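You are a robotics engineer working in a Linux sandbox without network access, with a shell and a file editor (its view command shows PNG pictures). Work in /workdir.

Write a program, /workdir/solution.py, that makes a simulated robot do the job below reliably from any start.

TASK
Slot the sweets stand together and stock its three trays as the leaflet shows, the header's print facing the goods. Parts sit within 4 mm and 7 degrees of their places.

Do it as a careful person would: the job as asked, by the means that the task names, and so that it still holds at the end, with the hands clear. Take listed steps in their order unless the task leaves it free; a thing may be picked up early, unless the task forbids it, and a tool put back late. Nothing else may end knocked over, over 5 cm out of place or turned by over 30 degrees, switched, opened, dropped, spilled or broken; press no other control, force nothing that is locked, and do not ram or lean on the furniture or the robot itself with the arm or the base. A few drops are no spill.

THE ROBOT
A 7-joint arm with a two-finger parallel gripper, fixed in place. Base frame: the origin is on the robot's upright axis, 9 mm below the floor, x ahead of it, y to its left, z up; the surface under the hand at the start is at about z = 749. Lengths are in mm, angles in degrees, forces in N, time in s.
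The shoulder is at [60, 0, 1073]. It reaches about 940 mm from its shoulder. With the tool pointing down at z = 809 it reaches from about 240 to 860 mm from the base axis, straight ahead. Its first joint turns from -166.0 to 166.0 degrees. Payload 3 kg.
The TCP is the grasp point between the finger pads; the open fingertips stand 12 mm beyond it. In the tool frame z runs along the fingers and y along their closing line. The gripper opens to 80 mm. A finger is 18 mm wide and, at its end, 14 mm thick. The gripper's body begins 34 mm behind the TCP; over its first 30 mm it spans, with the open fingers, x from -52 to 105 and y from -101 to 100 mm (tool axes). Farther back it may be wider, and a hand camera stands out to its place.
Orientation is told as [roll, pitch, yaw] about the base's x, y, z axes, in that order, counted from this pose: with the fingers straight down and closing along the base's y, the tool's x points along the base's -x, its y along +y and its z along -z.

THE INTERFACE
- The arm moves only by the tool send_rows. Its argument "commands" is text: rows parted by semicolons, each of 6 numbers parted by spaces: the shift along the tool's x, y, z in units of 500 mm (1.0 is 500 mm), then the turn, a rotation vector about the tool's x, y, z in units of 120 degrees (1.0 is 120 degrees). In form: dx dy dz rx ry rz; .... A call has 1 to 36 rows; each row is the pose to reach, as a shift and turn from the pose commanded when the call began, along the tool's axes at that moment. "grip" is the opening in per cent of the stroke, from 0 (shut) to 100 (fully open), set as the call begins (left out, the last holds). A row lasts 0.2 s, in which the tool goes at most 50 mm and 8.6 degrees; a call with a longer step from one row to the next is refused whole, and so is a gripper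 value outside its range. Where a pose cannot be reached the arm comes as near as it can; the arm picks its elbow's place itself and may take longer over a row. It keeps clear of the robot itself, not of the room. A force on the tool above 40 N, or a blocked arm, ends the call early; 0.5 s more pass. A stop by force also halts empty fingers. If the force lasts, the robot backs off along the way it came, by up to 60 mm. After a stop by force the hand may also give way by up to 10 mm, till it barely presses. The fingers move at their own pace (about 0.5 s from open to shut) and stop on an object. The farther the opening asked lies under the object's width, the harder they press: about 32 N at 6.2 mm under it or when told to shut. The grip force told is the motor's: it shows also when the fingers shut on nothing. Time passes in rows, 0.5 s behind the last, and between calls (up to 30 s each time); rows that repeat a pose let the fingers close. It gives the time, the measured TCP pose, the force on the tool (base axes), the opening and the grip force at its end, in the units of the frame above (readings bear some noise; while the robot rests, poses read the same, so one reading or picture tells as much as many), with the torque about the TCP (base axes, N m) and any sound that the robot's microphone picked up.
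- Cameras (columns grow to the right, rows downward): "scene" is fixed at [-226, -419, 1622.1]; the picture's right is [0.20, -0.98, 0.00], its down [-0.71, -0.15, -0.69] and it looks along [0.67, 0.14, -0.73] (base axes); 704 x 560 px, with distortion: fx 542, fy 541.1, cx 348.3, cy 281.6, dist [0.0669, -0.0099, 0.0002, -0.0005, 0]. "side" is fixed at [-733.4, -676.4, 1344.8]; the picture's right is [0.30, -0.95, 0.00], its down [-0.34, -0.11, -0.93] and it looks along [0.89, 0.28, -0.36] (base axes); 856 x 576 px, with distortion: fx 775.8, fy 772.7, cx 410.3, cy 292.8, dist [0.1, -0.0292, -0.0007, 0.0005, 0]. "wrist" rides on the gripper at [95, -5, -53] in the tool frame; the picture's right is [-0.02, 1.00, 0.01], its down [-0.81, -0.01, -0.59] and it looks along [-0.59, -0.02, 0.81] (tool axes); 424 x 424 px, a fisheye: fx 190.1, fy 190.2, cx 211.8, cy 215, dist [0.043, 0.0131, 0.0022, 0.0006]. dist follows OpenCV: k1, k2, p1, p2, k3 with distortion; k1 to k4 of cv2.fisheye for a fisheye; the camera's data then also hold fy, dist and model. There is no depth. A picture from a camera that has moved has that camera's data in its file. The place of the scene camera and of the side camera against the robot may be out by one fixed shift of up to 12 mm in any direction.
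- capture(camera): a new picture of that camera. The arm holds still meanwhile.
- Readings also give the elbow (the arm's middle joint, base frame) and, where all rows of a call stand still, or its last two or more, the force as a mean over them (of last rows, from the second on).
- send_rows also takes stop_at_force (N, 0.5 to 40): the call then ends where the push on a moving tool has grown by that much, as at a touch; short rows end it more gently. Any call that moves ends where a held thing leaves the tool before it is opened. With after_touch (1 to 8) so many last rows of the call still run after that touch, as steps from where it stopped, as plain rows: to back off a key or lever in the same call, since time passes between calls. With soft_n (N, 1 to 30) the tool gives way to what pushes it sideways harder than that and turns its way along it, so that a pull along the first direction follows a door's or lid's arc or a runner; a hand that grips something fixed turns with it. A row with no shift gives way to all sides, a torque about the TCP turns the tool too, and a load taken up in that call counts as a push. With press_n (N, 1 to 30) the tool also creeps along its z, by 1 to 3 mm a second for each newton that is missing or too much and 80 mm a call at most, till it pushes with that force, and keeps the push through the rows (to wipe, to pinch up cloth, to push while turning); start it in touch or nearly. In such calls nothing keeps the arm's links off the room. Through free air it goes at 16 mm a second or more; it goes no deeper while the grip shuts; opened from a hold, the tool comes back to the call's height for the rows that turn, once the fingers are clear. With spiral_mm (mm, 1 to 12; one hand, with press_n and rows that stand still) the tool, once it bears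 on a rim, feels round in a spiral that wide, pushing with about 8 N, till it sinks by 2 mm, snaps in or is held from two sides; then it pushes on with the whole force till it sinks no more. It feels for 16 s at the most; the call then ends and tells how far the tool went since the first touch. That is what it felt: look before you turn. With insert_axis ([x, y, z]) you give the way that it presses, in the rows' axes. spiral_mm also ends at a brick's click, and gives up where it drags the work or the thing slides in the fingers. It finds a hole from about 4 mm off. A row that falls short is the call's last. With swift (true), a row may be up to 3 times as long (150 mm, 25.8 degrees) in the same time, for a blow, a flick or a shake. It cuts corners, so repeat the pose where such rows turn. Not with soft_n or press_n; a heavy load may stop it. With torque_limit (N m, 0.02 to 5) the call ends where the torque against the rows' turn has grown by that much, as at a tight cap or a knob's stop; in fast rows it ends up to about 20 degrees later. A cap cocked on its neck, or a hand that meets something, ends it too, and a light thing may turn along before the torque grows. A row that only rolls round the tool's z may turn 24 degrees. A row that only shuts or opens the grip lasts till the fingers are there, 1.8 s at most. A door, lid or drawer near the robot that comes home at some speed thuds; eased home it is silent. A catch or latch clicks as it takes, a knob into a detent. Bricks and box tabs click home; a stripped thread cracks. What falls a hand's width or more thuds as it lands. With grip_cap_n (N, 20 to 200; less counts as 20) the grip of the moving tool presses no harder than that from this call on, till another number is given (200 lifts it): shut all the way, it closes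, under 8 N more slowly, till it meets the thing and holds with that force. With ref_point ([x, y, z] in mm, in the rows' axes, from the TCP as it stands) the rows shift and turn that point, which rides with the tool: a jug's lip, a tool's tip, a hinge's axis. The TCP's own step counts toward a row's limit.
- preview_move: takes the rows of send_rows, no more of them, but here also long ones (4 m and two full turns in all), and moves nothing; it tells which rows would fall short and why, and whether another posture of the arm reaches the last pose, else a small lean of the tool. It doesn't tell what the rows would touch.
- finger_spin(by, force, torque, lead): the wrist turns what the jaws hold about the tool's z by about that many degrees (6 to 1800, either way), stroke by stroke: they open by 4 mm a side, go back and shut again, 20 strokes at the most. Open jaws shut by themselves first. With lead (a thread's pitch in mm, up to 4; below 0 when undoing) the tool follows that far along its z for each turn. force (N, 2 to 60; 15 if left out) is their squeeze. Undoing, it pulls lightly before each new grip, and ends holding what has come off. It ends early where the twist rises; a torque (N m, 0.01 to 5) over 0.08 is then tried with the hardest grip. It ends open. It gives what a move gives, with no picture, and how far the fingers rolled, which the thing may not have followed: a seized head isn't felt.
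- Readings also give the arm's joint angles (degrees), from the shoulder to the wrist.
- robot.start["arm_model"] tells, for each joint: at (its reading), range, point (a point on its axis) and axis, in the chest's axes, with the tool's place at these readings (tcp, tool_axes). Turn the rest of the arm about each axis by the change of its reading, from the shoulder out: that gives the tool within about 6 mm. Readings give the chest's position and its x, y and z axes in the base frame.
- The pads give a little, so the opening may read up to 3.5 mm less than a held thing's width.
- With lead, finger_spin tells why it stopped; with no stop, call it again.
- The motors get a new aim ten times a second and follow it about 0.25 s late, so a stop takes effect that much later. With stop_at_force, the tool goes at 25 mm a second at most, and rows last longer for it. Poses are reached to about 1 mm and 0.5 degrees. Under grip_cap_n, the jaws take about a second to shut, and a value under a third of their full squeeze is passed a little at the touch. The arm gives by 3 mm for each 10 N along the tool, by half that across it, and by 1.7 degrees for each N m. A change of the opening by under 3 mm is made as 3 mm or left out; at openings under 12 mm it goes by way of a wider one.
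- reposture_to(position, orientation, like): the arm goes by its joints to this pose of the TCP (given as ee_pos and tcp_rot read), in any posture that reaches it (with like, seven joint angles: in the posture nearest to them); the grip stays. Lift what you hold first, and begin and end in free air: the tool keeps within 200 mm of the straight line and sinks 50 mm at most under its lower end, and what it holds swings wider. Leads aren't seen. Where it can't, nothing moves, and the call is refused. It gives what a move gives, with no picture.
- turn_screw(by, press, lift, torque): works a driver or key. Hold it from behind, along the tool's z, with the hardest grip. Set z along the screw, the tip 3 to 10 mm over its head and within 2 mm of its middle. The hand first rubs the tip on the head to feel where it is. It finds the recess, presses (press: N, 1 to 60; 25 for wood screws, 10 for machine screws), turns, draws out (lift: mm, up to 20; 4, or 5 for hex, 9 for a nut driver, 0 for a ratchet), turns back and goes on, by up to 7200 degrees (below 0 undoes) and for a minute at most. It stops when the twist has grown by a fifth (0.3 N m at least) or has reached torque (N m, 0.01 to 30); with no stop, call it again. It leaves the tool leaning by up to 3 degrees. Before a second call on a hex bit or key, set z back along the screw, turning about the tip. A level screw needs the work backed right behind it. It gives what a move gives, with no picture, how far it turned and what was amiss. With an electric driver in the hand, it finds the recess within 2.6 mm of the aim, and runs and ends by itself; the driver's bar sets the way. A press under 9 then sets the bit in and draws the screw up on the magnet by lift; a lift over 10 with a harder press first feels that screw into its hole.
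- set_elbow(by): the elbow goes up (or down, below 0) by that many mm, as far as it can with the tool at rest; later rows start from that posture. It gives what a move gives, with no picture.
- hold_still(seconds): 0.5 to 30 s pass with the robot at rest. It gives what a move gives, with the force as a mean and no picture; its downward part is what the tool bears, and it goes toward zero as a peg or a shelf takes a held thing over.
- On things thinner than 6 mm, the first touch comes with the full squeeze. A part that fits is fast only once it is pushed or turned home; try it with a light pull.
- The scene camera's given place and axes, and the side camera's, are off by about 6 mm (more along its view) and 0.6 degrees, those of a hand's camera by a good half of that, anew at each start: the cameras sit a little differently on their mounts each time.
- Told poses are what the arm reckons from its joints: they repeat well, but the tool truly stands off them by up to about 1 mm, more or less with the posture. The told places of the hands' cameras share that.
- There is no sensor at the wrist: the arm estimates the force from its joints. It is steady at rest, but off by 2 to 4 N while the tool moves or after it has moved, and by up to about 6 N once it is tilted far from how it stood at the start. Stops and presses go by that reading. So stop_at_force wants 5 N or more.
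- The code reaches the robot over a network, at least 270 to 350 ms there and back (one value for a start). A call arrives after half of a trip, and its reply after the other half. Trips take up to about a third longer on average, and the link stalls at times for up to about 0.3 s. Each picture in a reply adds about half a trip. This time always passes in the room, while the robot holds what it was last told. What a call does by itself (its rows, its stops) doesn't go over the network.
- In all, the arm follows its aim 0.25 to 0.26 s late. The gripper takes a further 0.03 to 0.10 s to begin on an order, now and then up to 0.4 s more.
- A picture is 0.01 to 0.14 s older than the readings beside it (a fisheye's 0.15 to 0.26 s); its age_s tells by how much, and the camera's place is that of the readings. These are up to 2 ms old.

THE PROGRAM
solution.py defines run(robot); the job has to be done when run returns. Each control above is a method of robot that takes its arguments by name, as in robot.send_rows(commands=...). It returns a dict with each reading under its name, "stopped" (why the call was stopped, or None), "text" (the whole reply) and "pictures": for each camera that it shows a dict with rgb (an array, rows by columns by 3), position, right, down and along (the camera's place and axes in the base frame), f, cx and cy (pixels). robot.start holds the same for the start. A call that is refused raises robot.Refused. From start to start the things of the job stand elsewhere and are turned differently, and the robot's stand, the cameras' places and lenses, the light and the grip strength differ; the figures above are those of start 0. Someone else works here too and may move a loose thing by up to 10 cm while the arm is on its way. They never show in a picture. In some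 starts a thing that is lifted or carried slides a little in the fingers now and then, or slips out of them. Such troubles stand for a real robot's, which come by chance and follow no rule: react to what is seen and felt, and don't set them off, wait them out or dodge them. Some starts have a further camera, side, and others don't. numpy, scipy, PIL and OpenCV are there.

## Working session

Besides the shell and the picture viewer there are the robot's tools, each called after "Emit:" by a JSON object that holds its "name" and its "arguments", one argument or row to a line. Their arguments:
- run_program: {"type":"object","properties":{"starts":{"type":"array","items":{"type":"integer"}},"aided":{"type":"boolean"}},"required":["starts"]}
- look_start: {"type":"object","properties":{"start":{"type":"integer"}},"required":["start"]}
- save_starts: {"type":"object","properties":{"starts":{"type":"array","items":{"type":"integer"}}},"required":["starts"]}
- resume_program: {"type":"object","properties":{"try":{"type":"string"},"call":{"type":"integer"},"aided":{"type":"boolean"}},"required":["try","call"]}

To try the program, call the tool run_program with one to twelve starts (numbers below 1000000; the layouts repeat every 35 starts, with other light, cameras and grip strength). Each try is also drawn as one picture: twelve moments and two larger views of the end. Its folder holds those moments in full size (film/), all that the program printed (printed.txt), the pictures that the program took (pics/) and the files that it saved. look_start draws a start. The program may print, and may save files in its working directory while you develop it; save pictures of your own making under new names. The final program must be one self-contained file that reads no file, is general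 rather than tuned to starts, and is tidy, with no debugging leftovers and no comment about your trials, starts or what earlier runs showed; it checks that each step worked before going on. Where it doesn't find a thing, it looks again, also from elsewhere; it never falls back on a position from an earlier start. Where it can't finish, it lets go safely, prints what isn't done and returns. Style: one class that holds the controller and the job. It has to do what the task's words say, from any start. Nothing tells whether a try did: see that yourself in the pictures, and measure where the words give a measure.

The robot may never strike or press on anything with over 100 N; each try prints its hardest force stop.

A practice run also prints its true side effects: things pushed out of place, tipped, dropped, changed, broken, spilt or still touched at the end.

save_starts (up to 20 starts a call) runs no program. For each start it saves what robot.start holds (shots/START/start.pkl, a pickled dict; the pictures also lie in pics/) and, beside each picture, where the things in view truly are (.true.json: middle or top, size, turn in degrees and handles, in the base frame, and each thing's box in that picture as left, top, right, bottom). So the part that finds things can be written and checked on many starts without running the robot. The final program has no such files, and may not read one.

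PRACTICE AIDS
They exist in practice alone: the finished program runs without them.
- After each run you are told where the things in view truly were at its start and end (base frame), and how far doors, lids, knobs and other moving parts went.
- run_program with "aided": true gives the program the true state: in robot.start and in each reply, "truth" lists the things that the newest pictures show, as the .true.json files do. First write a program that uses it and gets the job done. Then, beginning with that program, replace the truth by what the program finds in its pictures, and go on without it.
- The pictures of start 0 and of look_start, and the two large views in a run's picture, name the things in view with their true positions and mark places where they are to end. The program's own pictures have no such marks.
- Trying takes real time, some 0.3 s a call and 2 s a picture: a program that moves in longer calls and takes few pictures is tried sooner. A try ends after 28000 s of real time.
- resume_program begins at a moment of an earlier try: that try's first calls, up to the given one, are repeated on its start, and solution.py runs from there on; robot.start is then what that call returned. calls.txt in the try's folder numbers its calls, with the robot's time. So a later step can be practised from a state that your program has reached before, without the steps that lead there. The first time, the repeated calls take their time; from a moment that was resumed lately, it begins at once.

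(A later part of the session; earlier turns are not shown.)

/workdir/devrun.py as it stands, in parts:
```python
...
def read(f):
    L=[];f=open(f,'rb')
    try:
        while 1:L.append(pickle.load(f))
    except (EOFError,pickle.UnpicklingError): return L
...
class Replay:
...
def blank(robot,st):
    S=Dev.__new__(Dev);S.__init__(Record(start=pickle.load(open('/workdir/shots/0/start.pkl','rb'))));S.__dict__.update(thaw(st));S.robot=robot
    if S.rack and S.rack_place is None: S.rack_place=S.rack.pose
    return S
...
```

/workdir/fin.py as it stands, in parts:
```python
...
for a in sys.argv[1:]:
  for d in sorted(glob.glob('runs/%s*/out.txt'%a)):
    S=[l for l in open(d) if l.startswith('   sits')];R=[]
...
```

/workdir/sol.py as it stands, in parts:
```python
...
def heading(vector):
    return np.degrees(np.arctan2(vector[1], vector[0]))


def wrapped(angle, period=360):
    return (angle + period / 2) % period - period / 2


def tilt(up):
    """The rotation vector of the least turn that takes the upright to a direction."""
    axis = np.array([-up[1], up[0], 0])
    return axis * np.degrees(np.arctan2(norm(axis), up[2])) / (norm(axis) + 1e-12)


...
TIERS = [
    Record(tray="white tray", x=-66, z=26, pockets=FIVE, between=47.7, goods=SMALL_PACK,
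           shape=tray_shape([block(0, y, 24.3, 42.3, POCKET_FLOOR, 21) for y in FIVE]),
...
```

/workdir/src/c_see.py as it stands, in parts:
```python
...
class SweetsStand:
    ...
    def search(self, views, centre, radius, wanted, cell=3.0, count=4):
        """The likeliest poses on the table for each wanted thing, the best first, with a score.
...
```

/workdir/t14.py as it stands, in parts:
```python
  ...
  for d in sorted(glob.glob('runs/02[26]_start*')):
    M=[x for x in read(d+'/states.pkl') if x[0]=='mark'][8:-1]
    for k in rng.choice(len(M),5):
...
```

View /workdir/v/a.png

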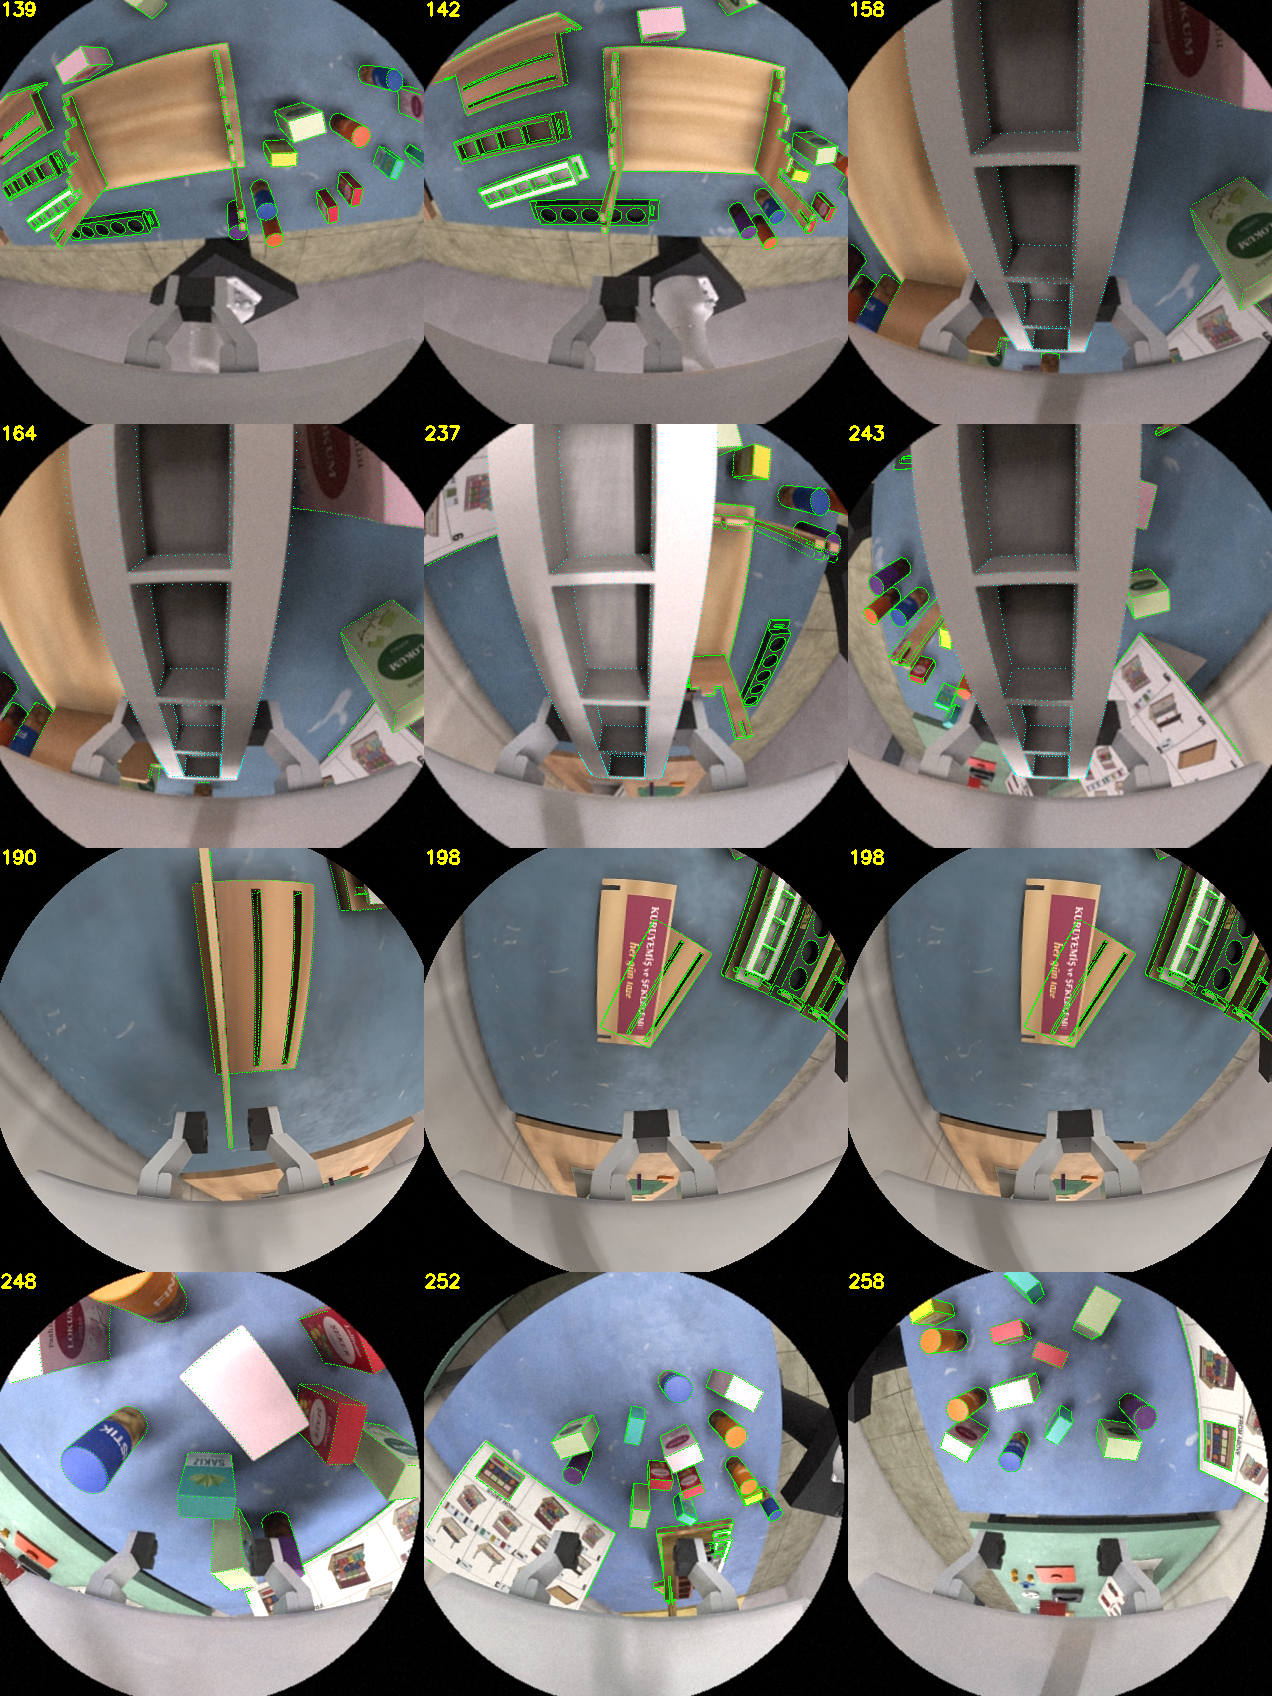

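```bash
cd /workdir && cat > t16.py <<'E'
from off import *
import re,contextlib,io
for d in sorted(glob.glob('runs/0[23]*_start*')):
    if d[5:8] not in('022','026','030'): continue
    txt=open(d+'/out.txt').read();st=read(d+'/states.pkl');r=Replay(d)
    sec=[s for s in txt.split('== ') if s.startswith('white tray') and 'gate' in s][0];n=int(re.search('@(\d+)',sec)[1])
    S=blank(r,[x for x in st if x[0]=='mark' and x[1]==n][0][2])
    B=sorted([p for p in S.parts if p.shape is BOARD],key=lambda p:p.seat[1,3])
    lean=[round((tilt(p.pose[:3,2])@S.base.pose[:3,:3])[0],1) for p in B]
    def sp(n):
        T=[t for t in r.L[max(j for j in range(n+1) if r.L[j][0]=='capture')][2]['truth'] if 'board' in t['name']]
        return round(norm(np.subtract(T[0]['centre'],T[1]['centre']))-244*S.scale,1),[t['tilt'] for t in T]
    y0=heading(S.base.pose[:3,0]);Y_=[]
    for k,m,b in st:
        if k=='look' and m>n:
            Q=blank(r,b)
            if Q.held and len(Y_)<4: Y_.append(round(wrapped(heading(Q.base.pose[:3,0])-y0),2));h=Q.task.hold
            if Y_ and not Q.held: break
    print(d[5:],'lean',lean,'true',*sp(n),'after',*sp(m),'misses',len(re.findall(r'\[122 .*False',sec)),len(re.findall(r'\[-122 .*False',sec)),'yaw',Y_[1:],'hold',round(h[1,3]*np.sign(h[1,0])))
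E
python3 t16.py | sed 's/np.float64//g'; grep -n "force on the tool\|above" runs/030_start213/out.txt | cut -c1-200
```

```text
022_start16 lean [(1.5), (-0.2)] true 2.3 [2, 0] after 0.2 [1, 0] misses 0 0 yaw [(0.04), (0.03)] hold 0
022_start17 lean [(1.8), (-0.5)] true 2.9 [2, 1] after 2.9 [1, 1] misses 0 0 yaw [(-0.26), (0.06)] hold 0
022_start18 lean [(0.1), (-1.2)] true 0.4 [0, 1] after -0.5 [0, 0] misses 0 0 yaw [(0.06), (-0.01)] hold 0
022_start19 lean [(0.0), (-0.5)] true 0.3 [0, 0] after 1.0 [0, 1] misses 0 0 yaw [(0.0), (-0.01)] hold 0
022_start20 lean [(0.3), (-0.3)] true 1.1 [0, 1] after 1.1 [0, 0] misses 0 0 yaw [(-0.12), (-0.05)] hold 0
022_start21 lean [(1.1), (-0.6)] true 2.2 [1, 1] after 0.3 [1, 1] misses 0 0 yaw [(-0.07), (-0.07)] hold 0
022_start22 lean [(1.8), (-0.0)] true 1.4 [0, 2] after 0.4 [0, 1] misses 0 0 yaw [(0.17), (0.13)] hold 0
022_start23 lean [(0.2), (-1.0)] true 3.5 [1, 1] after -0.2 [0, 0] misses 0 1 yaw [(-0.0), (0.26), (0.08)] hold 0
022_start24 lean [(-0.0), (-1.4)] true 1.7 [0, 2] after 1.7 [0, 1] misses 0 0 yaw [(-0.07), (-0.03)] hold 0
022_start25 lean [(0.6), (-1.4)] true 2.9 [1, 1] after 0.8 [1, 2] misses 0 0 yaw [(-0.01), (-0.17), (-0.15)] hold -25
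026_start26 lean [(-0.2), (-0.1)] true 0.4 [0, 0] after 0.4 [0, 0] misses 0 0 yaw [(-0.31), (-0.14)] hold 0
026_start27 lean [(0.2), (-1.5)] true 2.4 [0, 2] after 1.4 [0, 1] misses 0 0 yaw [(-0.07), (-0.1)] hold 0
026_start28 lean [(1.3), (0.2)] true 1.5 [1, 0] after 0.8 [0, 0] misses 0 0 yaw [(0.01), (0.03)] hold 0
026_start29 lean [(-0.3), (-1.1)] true 0.1 [0, 1] after -0.4 [1, 2] misses 0 0 yaw [(-0.35), (-0.4), (-0.4)] hold 0
026_start30 lean [(0.3), (-1.0)] true 1.9 [0, 1] after 0.9 [0, 1] misses 0 0 yaw [(-0.04), (-0.18)] hold 0
026_start31 lean [(-0.0), (-0.1)] true -0.5 [0, 0] after -0.5 [0, 0] misses 0 0 yaw [(-0.07), (-0.05)] hold 50
026_start32 lean [(0.3), (-0.2)] true 1.3 [1, 1] after 2.2 [1, 0] misses 0 0 yaw [(-0.45), (-0.02)] hold 0
026_start33 lean [(0.6), (-0.1)] true 0.7 [1, 0] after 0.9 [0, 0] misses 0 0 yaw [(-0.05), (-0.04)] hold 0
026_start34 lean [(-0.1), (0.1)] true 0.6 [0, 0] after -0.7 [0, 0] misses 0 0 yaw [(-0.12), (-0.03)] hold 0
030_start185 lean [(0.3), (-1.5)] true 2.4 [0, 2] after 1.4 [0, 1] misses 0 0 yaw [(-0.12), (-0.18)] hold 0
030_start186 lean [(0.0), (0.0)] true -0.1 [0, 0] after 0.5 [1, 0] misses 0 0 yaw [(0.05), (-0.14), (-0.34)] hold 0
030_start187 lean [(1.6), (-0.2)] true 3.0 [2, 0] after 0.2 [0, 0] misses 0 0 yaw [(0.08), (0.16)] hold 0
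030_start188 lean [(0.6), (-0.2)] true 1.4 [1, 0] after 1.3 [1, 0] misses 0 0 yaw [(0.05), (0.06)] hold 0
030_start189 lean [(0.1), (-0.4)] true 0.8 [0, 1] after -0.0 [0, 0] misses 0 0 yaw [(0.1), (0.09)] hold 0
030_start190 lean [(-0.3), (-0.8)] true 0.7 [0, 1] after 1.2 [1, 0] misses 0 3 yaw [(-0.14), (0.0), (-0.19)] hold 0
030_start210 lean [(0.1), (-0.8)] true 1.6 [0, 1] after 1.6 [1, 0] misses 0 0 yaw [(-0.2), (-0.21)] hold 0
030_start213 lean [(1.4), (0.1)] true 2.3 [0, 2] after 4.8 [2, 1] misses 3 21 yaw [(-0.41), (-0.51), (-0.56)] hold -50
030_start218 lean [(0.0), (0.0)] true -0.1 [0, 0] after 0.9 [0, 1] misses 0 0 yaw [(0.01), (0.16)] hold 0
030_start219 lean [(-0.0), (-0.1)] true 1.2 [0, 0] after 0.3 [1, 0] misses 0 0 yaw [(-0.03), (0.04)] hold 0
149:  !525 [0.7, -0.5, -0.9] ['stops so far: 1, the hardest at 62 N', 'stopped in row 2: the force on the tool passed its limit at 62 N (the readings are from after the stop)']
163:  !600 [-0.3, 1.1, 0.8] ['stops so far: 2, the hardest at 62 N', 'stopped in row 2: the force on the tool passed its limit at 40 N (the readings are from after the stop)']/workdir/t16.py:6: SyntaxWarning: invalid escape sequence '\d'
  sec=[s for s in txt.split('== ') if s.startswith('white tray') and 'gate' in s][0];n=int(re.search('@(\d+)',sec)[1])
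```

```bash
cd /workdir && ls && wc -l src/*.py
```

```text
__pycache__
build.sh
cases.pkl
common.py
dev.py
devrun.py
ed.py
fin.py
final.py
fit2.pkl
fit2b.pkl
gates.py
m.py
meas.py
off.py
pics
rep.sh
runs
shots
sim.py
sol.py
solution.py
src
start0
stub_full.py
stub_part.py
stub_res.py
stub_slip.py
t1.py
t10.py
t11.py
t12.py
t13.py
t14.py
t15.py
t16.py
t2.py
t3.py
t4.py
t5.py
t6.py
t7.py
t8.py
t9.py
v
  261 src/a_head.py
  200 src/b_optics.py
  262 src/c_see.py
  202 src/d_move.py
  298 src/e_find.py
  476 src/f_handle.py
 1699 total
```

```bash
cd /workdir && cat src/a_head.py src/b_optics.py
```

```text
"""Slots the sweets stand together and stocks it as its leaflet shows.

Every part has an edge model. The models are found in the hand camera's pictures and fitted to
them, which also gives the table's height, the kit's size and the error of the camera's mount.
Lengths are in mm and angles in degrees; a pose is a 4 x 4 matrix in the robot's base frame.
"""
import contextlib
import functools
import itertools
from collections import Counter

import cv2
import numpy as np
from numpy.linalg import inv, norm
from scipy.optimize import linear_sum_assignment
from scipy.spatial import Delaunay, cKDTree
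from scipy.spatial.transform import Rotation

X, Y, Z = np.eye(3)


class Record:
    """Named values."""

    def __init__(self, **values):
        self.__dict__.update(values)


# ------------------------------------------------------------------------------------ geometry

def shift(x=0.0, y=0.0, z=0.0):
    pose = np.eye(4)
    pose[:3, 3] = x, y, z
    return pose


def turn(vector):
    """The pose that turns about a rotation vector."""
    pose = np.eye(4)
    pose[:3, :3] = cv2.Rodrigues(np.radians(np.asarray(vector, float)))[0]
    return pose


def about(pose, change):
    """A change that is given in a pose's frame, told in the base frame."""
    return pose @ change @ inv(pose)


def motion(six):
    """The pose of a shift and a rotation vector."""
    return shift(*six[:3]) @ turn(six[3:])


def amount(pose):
    """The shift and the rotation vector of a pose."""
    return np.r_[pose[:3, 3], Rotation.from_matrix(pose[:3, :3]).as_rotvec(degrees=True)]


def carried(pose, points):
    return np.asarray(points, float) @ pose[:3, :3].T + pose[:3, 3]


def heading(vector):
    return np.degrees(np.arctan2(vector[1], vector[0]))


def wrapped(angle, period=360):
    return (angle + period / 2) % period - period / 2


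def tilt(up):
    """The rotation vector of the least turn that takes the upright to a direction."""
    axis = np.array([-up[1], up[0], 0])
    return axis * np.degrees(np.arctan2(norm(axis), up[2])) / (norm(axis) + 1e-12)


def upright(pose):
    return pose[2, 2] > 0.9


def levelled(pose):
    """The pose itself if it is upright, else a level one in its place with x the way it has fallen."""
    return pose if upright(pose) else shift(*pose[:3, 3]) @ turn(heading(pose[:3, 2]) * Z)


def arch(heights):
    """Heights that rise a step early, sink a step late and do not dip in between."""
    padded = np.pad(heights, 1, "edge")
    heights = np.maximum.reduce([padded[:-2], heights, padded[2:]])
    return np.minimum(np.maximum.accumulate(heights), np.maximum.accumulate(heights[::-1])[::-1])


def block(x, y, depth, width, low, high):
    """The lowest and the highest corner of an upright block round (x, y)."""
    return [[x - depth / 2, y - width / 2, low], [x + depth / 2, y + width / 2, high]]


def box_corners(boxes):
    return boxes[:, list(itertools.product((0, 1), repeat=3)), [0, 1, 2]]


def depth_in(boxes, points):
    """How deep each point lies in the nearest of the boxes; below 0 outside them."""
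    over = np.maximum(boxes[:, 0] - points[:, None], points[:, None] - boxes[:, 1])
    return -(norm(np.maximum(over, 0), axis=2) + np.minimum(over.max(2), 0)).min(1)


def blocked(boxes, points, eye):
    """Which points the boxes hide from the eye."""
    rays = eye - points
    slope = 1 / np.where(abs(rays) < 1e-9, 1e-9, rays)
    hidden = np.zeros(len(points), bool)
    for low, high in boxes:
        a, b = (low + 0.05 - points) * slope, (high - 0.05 - points) * slope
        hidden |= np.minimum(a, b).max(1).clip(0) < np.maximum(a, b).min(1).clip(None, 1)
    return hidden


def skin(boxes, step):
    """Points all over the faces of the boxes."""
    points = []
    for low, high in boxes:
        lines = [np.linspace(a, b, int((b - a) / step) + 2) for a, b in zip(low, high)]
        grid = np.stack(np.meshgrid(*lines), -1).reshape(-1, 3)
        points.append(grid[((grid == low) | (grid == high)).any(1)])
    return np.vstack(points)


def patch(x, y, depth, width, height):
    """Points all over a level rectangle."""
    return np.unique(skin(np.array([block(x, y, depth, width, height, height)]), 5), axis=0)


def shape(solids, cuts=(), rings=(), least=1):
    """The model of a body of blocks: points along its edges (at least so many on each), their
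    directions, and its bulk."""
    blocks = np.array(list(solids) + list(cuts), float)
    lines = [np.unique(blocks[:, :, k].round(3)) for k in range(3)]
    middles = np.stack(np.meshgrid(*[(g[1:] + g[:-1]) / 2 for g in lines], indexing="ij"), -1)
    filled = np.zeros(middles.shape[:3], bool)
    for number, (low, high) in enumerate(blocks):
        filled[((middles > low) & (middles < high)).all(-1)] = number < len(solids)

    points, ways = [], []
    for k, (a, b) in enumerate([(1, 2), (0, 2), (0, 1)]):
        cells = np.moveaxis(np.pad(filled, 1).astype(int), k, 2)
        runs = np.diff((np.diff(np.diff(cells, axis=0), axis=1) != 0).astype(int), axis=2)
        for (i, j, first), (_, _, last) in zip(np.argwhere(runs > 0), np.argwhere(runs < 0)):
            low, high = lines[k][first] + 1.5, lines[k][last] - 1.5
            count = max(least, int((high - low) / 2))
            edge = np.zeros((count, 3))
            edge[:, a], edge[:, b] = lines[a][i], lines[b][j]
            edge[:, k] = low + (np.arange(count) + 0.5) / count * (high - low)
            points.append(edge)
            ways.append(np.tile(np.eye(3)[k], (count, 1)))
    angles = np.linspace(0, 2 * np.pi, 48, endpoint=False)[:, None]
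    for *centre, radius in rings:
        points.append(centre + radius * (np.cos(angles) * X + np.sin(angles) * Y))
        ways.append(np.cos(angles) * Y - np.sin(angles) * X)

    boxes, left = [], filled.copy()
    while left.any():
        low = np.argwhere(left)[0]
        high = low + 1
        for step in np.eye(3, dtype=int):
            while ((high + step <= filled.shape).all()
                   and filled[tuple(map(slice, low, high + step))].all()):
                high += step
        left[tuple(map(slice, low, high))] = False
        boxes.append([[g[i] for g, i in zip(lines, corner)] for corner in (low, high)])
    return Record(points=np.vstack(points), ways=np.vstack(ways), boxes=np.array(boxes),
                  size=np.array([g[-1] - g[0] for g in lines]), round=False)


def tube_shape(diameter, height):
    solids = [block(0, 0, diameter * np.cos(a), diameter * np.sin(a), 0, height)
              for a in np.radians([15, 30, 45, 60, 75])]
    model = shape(solids, rings=[(0, 0, z, diameter / 2) for z in (0, height)])
    return Record(points=model.points[-96:], ways=model.ways[-96:], boxes=np.array(solids),
                  size=np.array([diameter, diameter, height], float), round=True)


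def tray_shape(pockets=(), rings=()):
    slots = [block(0, y, 25.4, 7.4, 0, 5) for y in SIDES]
    return shape([block(0, 0, 48, 231, 0, 21), block(0, 0, 48, 270, 0, 5)],
                 slots + list(pockets), rings)


@functools.lru_cache
def falls(model):
    """The ways in which goods can lie on the table: their pose there and the block that they look like."""
    depth, width, height = model.size
    return [(shift(-height / 2, 0, thick / 2) @ turn(90 * Y) @ turn(yaw * Z), shape([block(0, 0, height, wide, 0, thick)]))
            for yaw, wide, thick in [(0, width, depth), (90, depth, width)][:1 if model.round else 2]]


def new_part(name, pose, seat=None):
    """A thing in the room. seat is its pose on the base, once it has been put there."""
    return Record(name=name, shape=SHAPES[name], pose=pose, seat=seat)


# ------------------------------------------------------------------------------------- the kit
# Sizes are those of the kit's drawing; the real kit is this times a factor that is measured.
# A part's origin is the middle of its underside; on the stand, x runs to the back, y to the left.

SIDES = (122, -122)
SLOT_FLOOR = 4
POST = 77
POCKET_FLOOR = 5
RACK_FLOOR = 5
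RACK_PITCH = 35
FIVE, FOUR = (90, 45, 0, -45, -90), (84, 28, -28, -84)

BASE = shape([block(0, 0, 200, 280, 0, 18)],
             [block(0, y, 181.2, 6.6, SLOT_FLOOR, 18) for y in SIDES])
BOARD = shape([block(0, 0, 180, 6, 0, 26), block(25, 0, 130, 6, 0, 56),
               block(51, 0, 78, 6, 0, 86), block(POST, 0, 26, 6, 0, 180),
               block(-66, 0, 24, 6, 0, 40), block(-14, 0, 24, 6, 0, 70),
               block(38, 0, 24, 6, 0, 100)], [block(POST, 0, 4.8, 6, 155, 180)], least=8)
HEADER = shape([block(0, 0, 4, 270, 0, 100)], [block(0, y, 4, 7, 0, 25) for y in SIDES], least=16)
RACK = shape([block(0, 0, 100, 200, 0, 23.3)], [block(x, 0, 7, 182, RACK_FLOOR, 23.3) for x in (0, -RACK_PITCH)])
SMALL_PACK = shape([block(0, 0, 21.1, 39.1, 0, 60.2)])
LARGE_PACK = shape([block(0, 0, 31, 50, 0, 75.3)])
TUBE = tube_shape(34.2, 76)

SHEET_HEIGHT, SHEET_WIDTH, SHEET_SLOPE = 320, 452, 60
SHEET_SIZES = np.array([0.88, 0.96])
PANEL, PANEL_SCALE = np.array([50, -139, 0]), 0.365
LEAFLET = shape([block(SHEET_HEIGHT / 2, 0, SHEET_HEIGHT, SHEET_WIDTH, -0.2, 0),
                 block(*PANEL[:2], *PANEL_SCALE * BASE.size[:2], 0, 0.1)])
LEAFLET.boxes = np.array([block(x, 0, 8, SHEET_WIDTH, -0.2, 0) for x in range(4, SHEET_HEIGHT, 8)])

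TIERS = [
    Record(tray="white tray", x=-66, z=26, pockets=FIVE, between=47.7, goods=SMALL_PACK,
           shape=tray_shape([block(0, y, 24.3, 42.3, POCKET_FLOOR, 21) for y in FIVE]),
           stock=["mint pack"] * 2 + ["lemon pack"] + ["cherry pack"] * 2),
    Record(tray="black tray", x=-14, z=56, pockets=FIVE, between=59, goods=TUBE,
           shape=tray_shape(rings=[(0, y, 21, 18) for y in FIVE]),
           stock=["hazelnut tube"] * 2 + ["peanut tube"] * 2 + ["raisin tube"]),
    Record(tray="brown tray", x=38, z=86, pockets=FOUR, between=58.8, goods=LARGE_PACK,
           shape=tray_shape([block(0, y, 34.3, 53.2, POCKET_FLOOR, 21) for y in FOUR]),
           stock=["rose pack"] * 2 + ["pistachio pack"] * 2)]

GOODS = [name for tier in TIERS for name in tier.stock]
LOOSE = [tier.tray for tier in TIERS] + GOODS
SLOTTED = ["side board", "side board", "header"]
SHAPES = {"base": BASE, "side board": BOARD, "header": HEADER, "rack": RACK, "leaflet": LEAFLET,
          **{tier.tray: tier.shape for tier in TIERS},
          **{name: tier.goods for tier in TIERS for name in tier.stock}}
BEARERS = {BOARD: BASE, HEADER: BOARD, **{tier.shape: BOARD for tier in TIERS},
           **{tier.goods: tier.shape for tier in TIERS}}

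COLOURS = {"mint pack": (85, 176, 168), "lemon pack": (230, 220, 60), "cherry pack": (200, 52, 64),
           "hazelnut tube": (215, 112, 52), "peanut tube": (52, 78, 145),
           "raisin tube": (102, 67, 120), "rose pack": (225, 189, 194),
           "pistachio pack": (192, 204, 155), "white tray": (210, 205, 195),
           "black tray": (62, 61, 63), "brown tray": (112, 80, 60), "base": (205, 165, 108),
           "wood": (130, 95, 55), "paper": (185, 178, 170), "print": (100, 36, 46),
           "table": (65, 90, 110)}
# The share of its height at which the print on goods is least like their own colour.
MARKS = {name: 0.66 if name in ("cherry pack", "rose pack", "pistachio pack") else 0.2 for name in GOODS}


# ------------------------------------------------------------------------------------ the robot

FINGERS_DOWN = np.diag([-1.0, 1, -1, 1])
TIP = 12
STROKE = 80
CAMERA = np.array([90, 0, -52])
SIGHT = np.array([-0.3, 0, 0.954])
ROW_UNITS = np.array([500] * 3 + [120] * 3)
TURN_STEP = 0.5

UPPER_ARM, FOREARM, WRIST_OFFSET, HAND_LENGTH = 326.6, 392.8, 88, 207
FOREARM_KINK, FOREARM_BULGE = 12, 55
SPAN = (232, 710)
LEAST_BEND = -25
MID_TWIST, EASY_TWIST, TWIST = 45, 150, 184
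LINK = np.array([80 * p / norm(p) for p in skin(np.array([block(0, 0, 2, 2, -1, 1)]), 0.25) if p[2] <= 0])

RIG = (4, 4, 5, 0.4, 0.4, 0.4, 0.04, 15)
ON_TABLE = (3, 3, 0, 0, 0, 2)
NEAR, WIDE = (5, 3, 2, 2), (10, 8, 6, 4, 3, 2, 2)
HOVER = 45
GOODS_HEIGHT = 70
ROOM = 1300
TRAVEL_MARGIN = 18
HOPELESS = 1000


def told_pose(reading):
    pose = shift(*reading["ee_pos"])
    pose[:3, :3] = Rotation.from_euler("xyz", reading["tcp_rot"], degrees=True).as_matrix()
    return pose @ FINGERS_DOWN


def camera_pose(lens):
    pose = shift(*lens["position"])
    pose[:3, :3] = Rotation.from_matrix(np.column_stack([lens["right"], lens["down"], lens["along"]])).as_matrix()
    return pose


def hand_boxes(opening):
    """The bulk of the hand in the tool's frame; the fingers come first."""
    fingers = [block(0, side * (opening / 2 + middle), width, thick, low, high)
               for side in (1, -1)
               for middle, width, thick, low, high in [(7, 18, 14, -8, TIP), (11, 20, 18, -20, -8),
                                                       (15, 21, 24, -34, -20)]]
    return np.array(fingers + [
        block(0, 0, 40, 204, -50, -34), block(0, 0, 54, 204, -105, -50),
        block(0, 0, 100, 190, -230, -105), block(-38, 0, 36, 42, -86, -45),
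        block(90, 0, 40, 42, -88, -47), block(50, 0, 50, 20, -100, -68)])


@functools.lru_cache
def hand_skin(opening):
    """Points on the hand and on the camera's line of sight to what it holds."""
    boxes = hand_boxes(opening)
    return np.vstack([skin(boxes[:6], 4), skin(np.delete(boxes[6:], 2, 0), 6), skin(boxes[8:9], 15),
                      np.linspace(CAMERA, [20, 0, -10], 20)])


def hold(place, yaw, lean, width, cost, sink=0.0, forward=0.0):
    """A way to hold a part: where on it, the hand's turn and lean there, and what is between the fingers."""
    return Record(place=place, width=width, cost=cost,
                  pose=turn(yaw * Z) @ shift(forward, 0, -sink) @ turn(lean * Y) @ FINGERS_DOWN)


def usable(model, holds):
    """Those of the holds in which the part is clear of the hand's body and well clear of its camera."""
    def gaps(way):
        points = carried(inv(shift(*way.place) @ way.pose), skin(model.boxes, 8))
        return -depth_in(hand_boxes(0)[6:], points).max(), norm(points - CAMERA, axis=1).min()

    return [way for way in holds if np.greater(gaps(way), (4, 22)).all()]


def reach_of_tips(lean):
    """How far under the TCP the fingertips of a leaning hand come."""
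    return TIP * np.cos(np.radians(lean)) + 9 * abs(np.sin(np.radians(lean)))


def goods_holds(model):
    """Holds by the top; the bite is how far down the fingers come."""
    return [hold(model.size * Z, yaw, lean, model.size[1 - yaw // 90], 150 / bite - 5 + abs(lean) / 10,
                 bite - reach_of_tips(lean), lean / 7 * (abs(lean) > 40))
            for bite in (28, 20, 16, 12, 9.5) for lean in (0, -8, 8, -16, 16, -25, 25, -35, 35, -46)
            for yaw in ((0,) if model.round else (0, 90)) if bite > 6 + abs(lean) / 5]


def lying_holds(model):
    """Holds from above for goods that have fallen over."""
    holds = []
    for (pose, body), yaw, lean in itertools.product(falls(model), range(0, 360, 90), (0, -16, 16, -32, 32)):
        way = hold(model.size * Z / 2, yaw, lean, body.size[0 if yaw % 180 else 1], 15 + yaw % 180 / 15 + abs(lean) / 10,
                   min(24 - body.size[2] / 2, body.size[2] / 2 - 4) - reach_of_tips(lean))
        way.pose = turn(-amount(pose)[3:]) @ way.pose
        holds.append(way)
    return holds


def tray_holds(tier):
    """Holds across a tray, and with the fingers in two of its pockets."""
    return [hold((0, y, 0), 90, lean, 48, abs(y) / 10 + abs(lean) / 10, -15 - abs(lean) / 10)
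            for y in (0, 25, -25, 50, -50) for lean in range(-30, 31, 10)] + [
            hold((0, y, 21), 0, lean, tier.between, 6 + abs(y) / 10 + abs(lean) / 5)
            for y in tier.pockets[1:-1] for lean in (0, -8, 8)]


def board_holds():
    """Holds by the faces of the highest tab and of the post, and across the post."""
    return [hold((x, 0, z), 0, lean, 6, (z - 84) * 0.7 - lean / 10)
            for x, lean in [(20, -20), (23, -26), (27, -26), (30, -32), (32, -39), (32, -46)]
            for z in (84, 88, 92, 94)] + [
            hold((POST, 0, 172), yaw, lean, 6, 8 + yaw / 20 + abs(lean) / 10)
            for yaw in (0, 180) for lean in (-40, -20, 0, 20)] + [
            hold((POST, 0, 170), yaw, lean, 26, 12 + abs(lean) / 10)
            for yaw in (90, -90) for lean in range(-45, 46, 15)]


def header_holds():
    """Holds by the top edge; the best ones show the camera the far end."""
    return [hold((0, y * side, 91), 90 * side, lean, 4, (y / 30) ** 2 - y / 20 + abs(lean) / 6)
            for side in (1, -1) for y in range(-90, 91, 30) for lean in (-30, -20, -12, 0, 10, 20, 26)]


def gate(point, rim, depth, slack, nudges, sway=()):
    """A point of a part that has to get by depth past a rim, which lies so high over the point's
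    place. It may be off by slack along x and y. The way in is searched with one nudge aside for
    each try, and with the shifts of sway on the way down."""
    return Record(point=np.array(point), rim=rim, depth=depth, slack=np.array(slack), nudges=nudges, sway=sway)


SPIRAL = np.array([np.sqrt(k) * np.array([np.cos(2.4 * k), np.sin(2.4 * k)]) for k in (0, *range(20))])
CROSS = np.array([(0, 0)] + [way for k in range(1, 6) for way in [(0, k), (0, -k), (k, 0), (-k, 0)]])
SWAY = [(x, y, z) for z in (-2, -3.3, -4.6) for x, y in [(0, 0), (2, 0), (-2, 0), (0, 0), (0, 2), (0, -2), (0, 0)]]

# twins are the turns after which a part is as good as before. A long part is tipped, so that it
# passes its gates one at a time. drop is how far it may slide into its seat by itself where there
# is no room for the fingers, play how loosely it sits there, and doubt how much better a picture
# has to fit before the part counts as having slid in the fingers.
HANDLING = {
    BOARD: Record(
        twins=[0], tip=0 * X, drop=0, squeeze=200, doubt=0.12, play=(0.5, 0.2, 0.05, 1.2, 0.02, 0.1),
        rest=(1, 0.5, 0, 1.5, 0, 0.5), gates=[gate((0, 0, 0), 14, 7.5, (1.2, 0.4), SPIRAL * (0.4, 0.7))], askew=4 * Y,
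        holds=usable(BOARD, board_holds())),
    HEADER: Record(
        twins=[0], tip=-2 * X, drop=0, squeeze=200, doubt=0.05, play=(0.5, 4, 0.05, 0.02, 0.5, 0.2),
        gates=[gate((0, y, 0), 50, 5.5, (1, 0.4), SPIRAL * (0, 1)) for y in SIDES] + [
               gate((0, y, 25), 25, 5.5, (0.3, 0.6), CROSS * (0.7, 1.2), SWAY) for y in SIDES], askew=6 * X, rest=(0.5, 2, 0, 0, 3, 0.5),
        holds=usable(HEADER, header_holds())),
    **{tier.shape: Record(
        twins=[0, 180], tip=-2 * X, drop=0, squeeze=200, doubt=0.05, play=(0.5, 1.5, 0.05, 0.02, 0.1, 0.2),
        gates=[gate((0, y, 0), 14, 5.5, (0.6, 0.5), SPIRAL * (0.5, 0.8)) for y in SIDES], askew=3.3 * X,
        rest=(1, 1, 0, 0, 0, 1), holds=usable(tier.shape, tray_holds(tier))) for tier in TIERS},
    **{tier.goods: Record(
        twins=range(0, 360, 10 if tier.goods.round else 180), tip=0 * X, drop=11.5, squeeze=20, doubt=0.12,
        play=(0.5, 0.5, 0.05, 0.2, 0.2, 0.5), gates=[gate((0, 0, 0), 16, 4.5, (0.5, 0.5), SPIRAL * 0.8)], askew=4 * Y,
        rest=(1, 1, 0, 0, 0, 1), holds=goods_holds(tier.goods) + lying_holds(tier.goods)) for tier in TIERS}}
PRESSES = [hold((-68, 0, 40), yaw, lean, 0, abs(lean) / 3 + abs(wrapped(yaw, 180)) / 60, -reach_of_tips(lean))
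           for yaw in range(0, 360, 30) for lean in (0, 12, -12, 24, -24)]


def project(lens, points):
    """Pixels of points that are given in the camera's frame."""
    x, y, z = np.moveaxis(points, -1, 0)
    k = lens.get("dist", np.zeros(5))
    if lens.get("model") == "fisheye":
        r = np.hypot(x, y) + 1e-9
        angle = np.arctan2(r, z)
        gain = angle * np.polyval([k[3], k[2], k[1], k[0], 1], angle ** 2) / r
        u, v = x * gain, y * gain
    else:
        a, b = x / z.clip(1), y / z.clip(1)
        r2 = (a * a + b * b).clip(0, 2)
        gain = np.polyval([k[4], k[1], k[0], 1], r2)
        u = a * gain + 2 * k[2] * a * b + k[3] * (r2 + 2 * a * a)
        v = b * gain + 2 * k[3] * a * b + k[2] * (r2 + 2 * b * b)
    return np.stack([lens["f"] * u + lens["cx"], lens.get("fy", lens["f"]) * v + lens["cy"]], -1)


def sample(image, pixels, how=cv2.INTER_LINEAR):
    return cv2.remap(image, pixels.astype(np.float32), None, how)


def tint(rgb):
    """Colours as two figures for hue and saturation and a lesser one for brightness."""
    r, g, b = np.moveaxis(np.asarray(rgb, np.float32), -1, 0)
    value = np.maximum(np.maximum(r, g), b) + 6
    return np.stack([(r - (g + b) / 2) / value, 0.87 * (g - b) / value, 0.35 * np.log(value)], -1)


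def likeness(tints, colour):
    return np.exp(-0.5 * ((tints - tint(colour)) ** 2).sum(-1) / 0.2 ** 2)


def top_face(model):
    """Points on the faces of a model that lie at its very top."""
    points = skin(model.boxes, 2.5)
    points = points[points[:, 2] > model.size[2] - 0.1]
    return points[(abs(points[:, :2]) < model.size[:2] / 2 - 1).all(1)]
```

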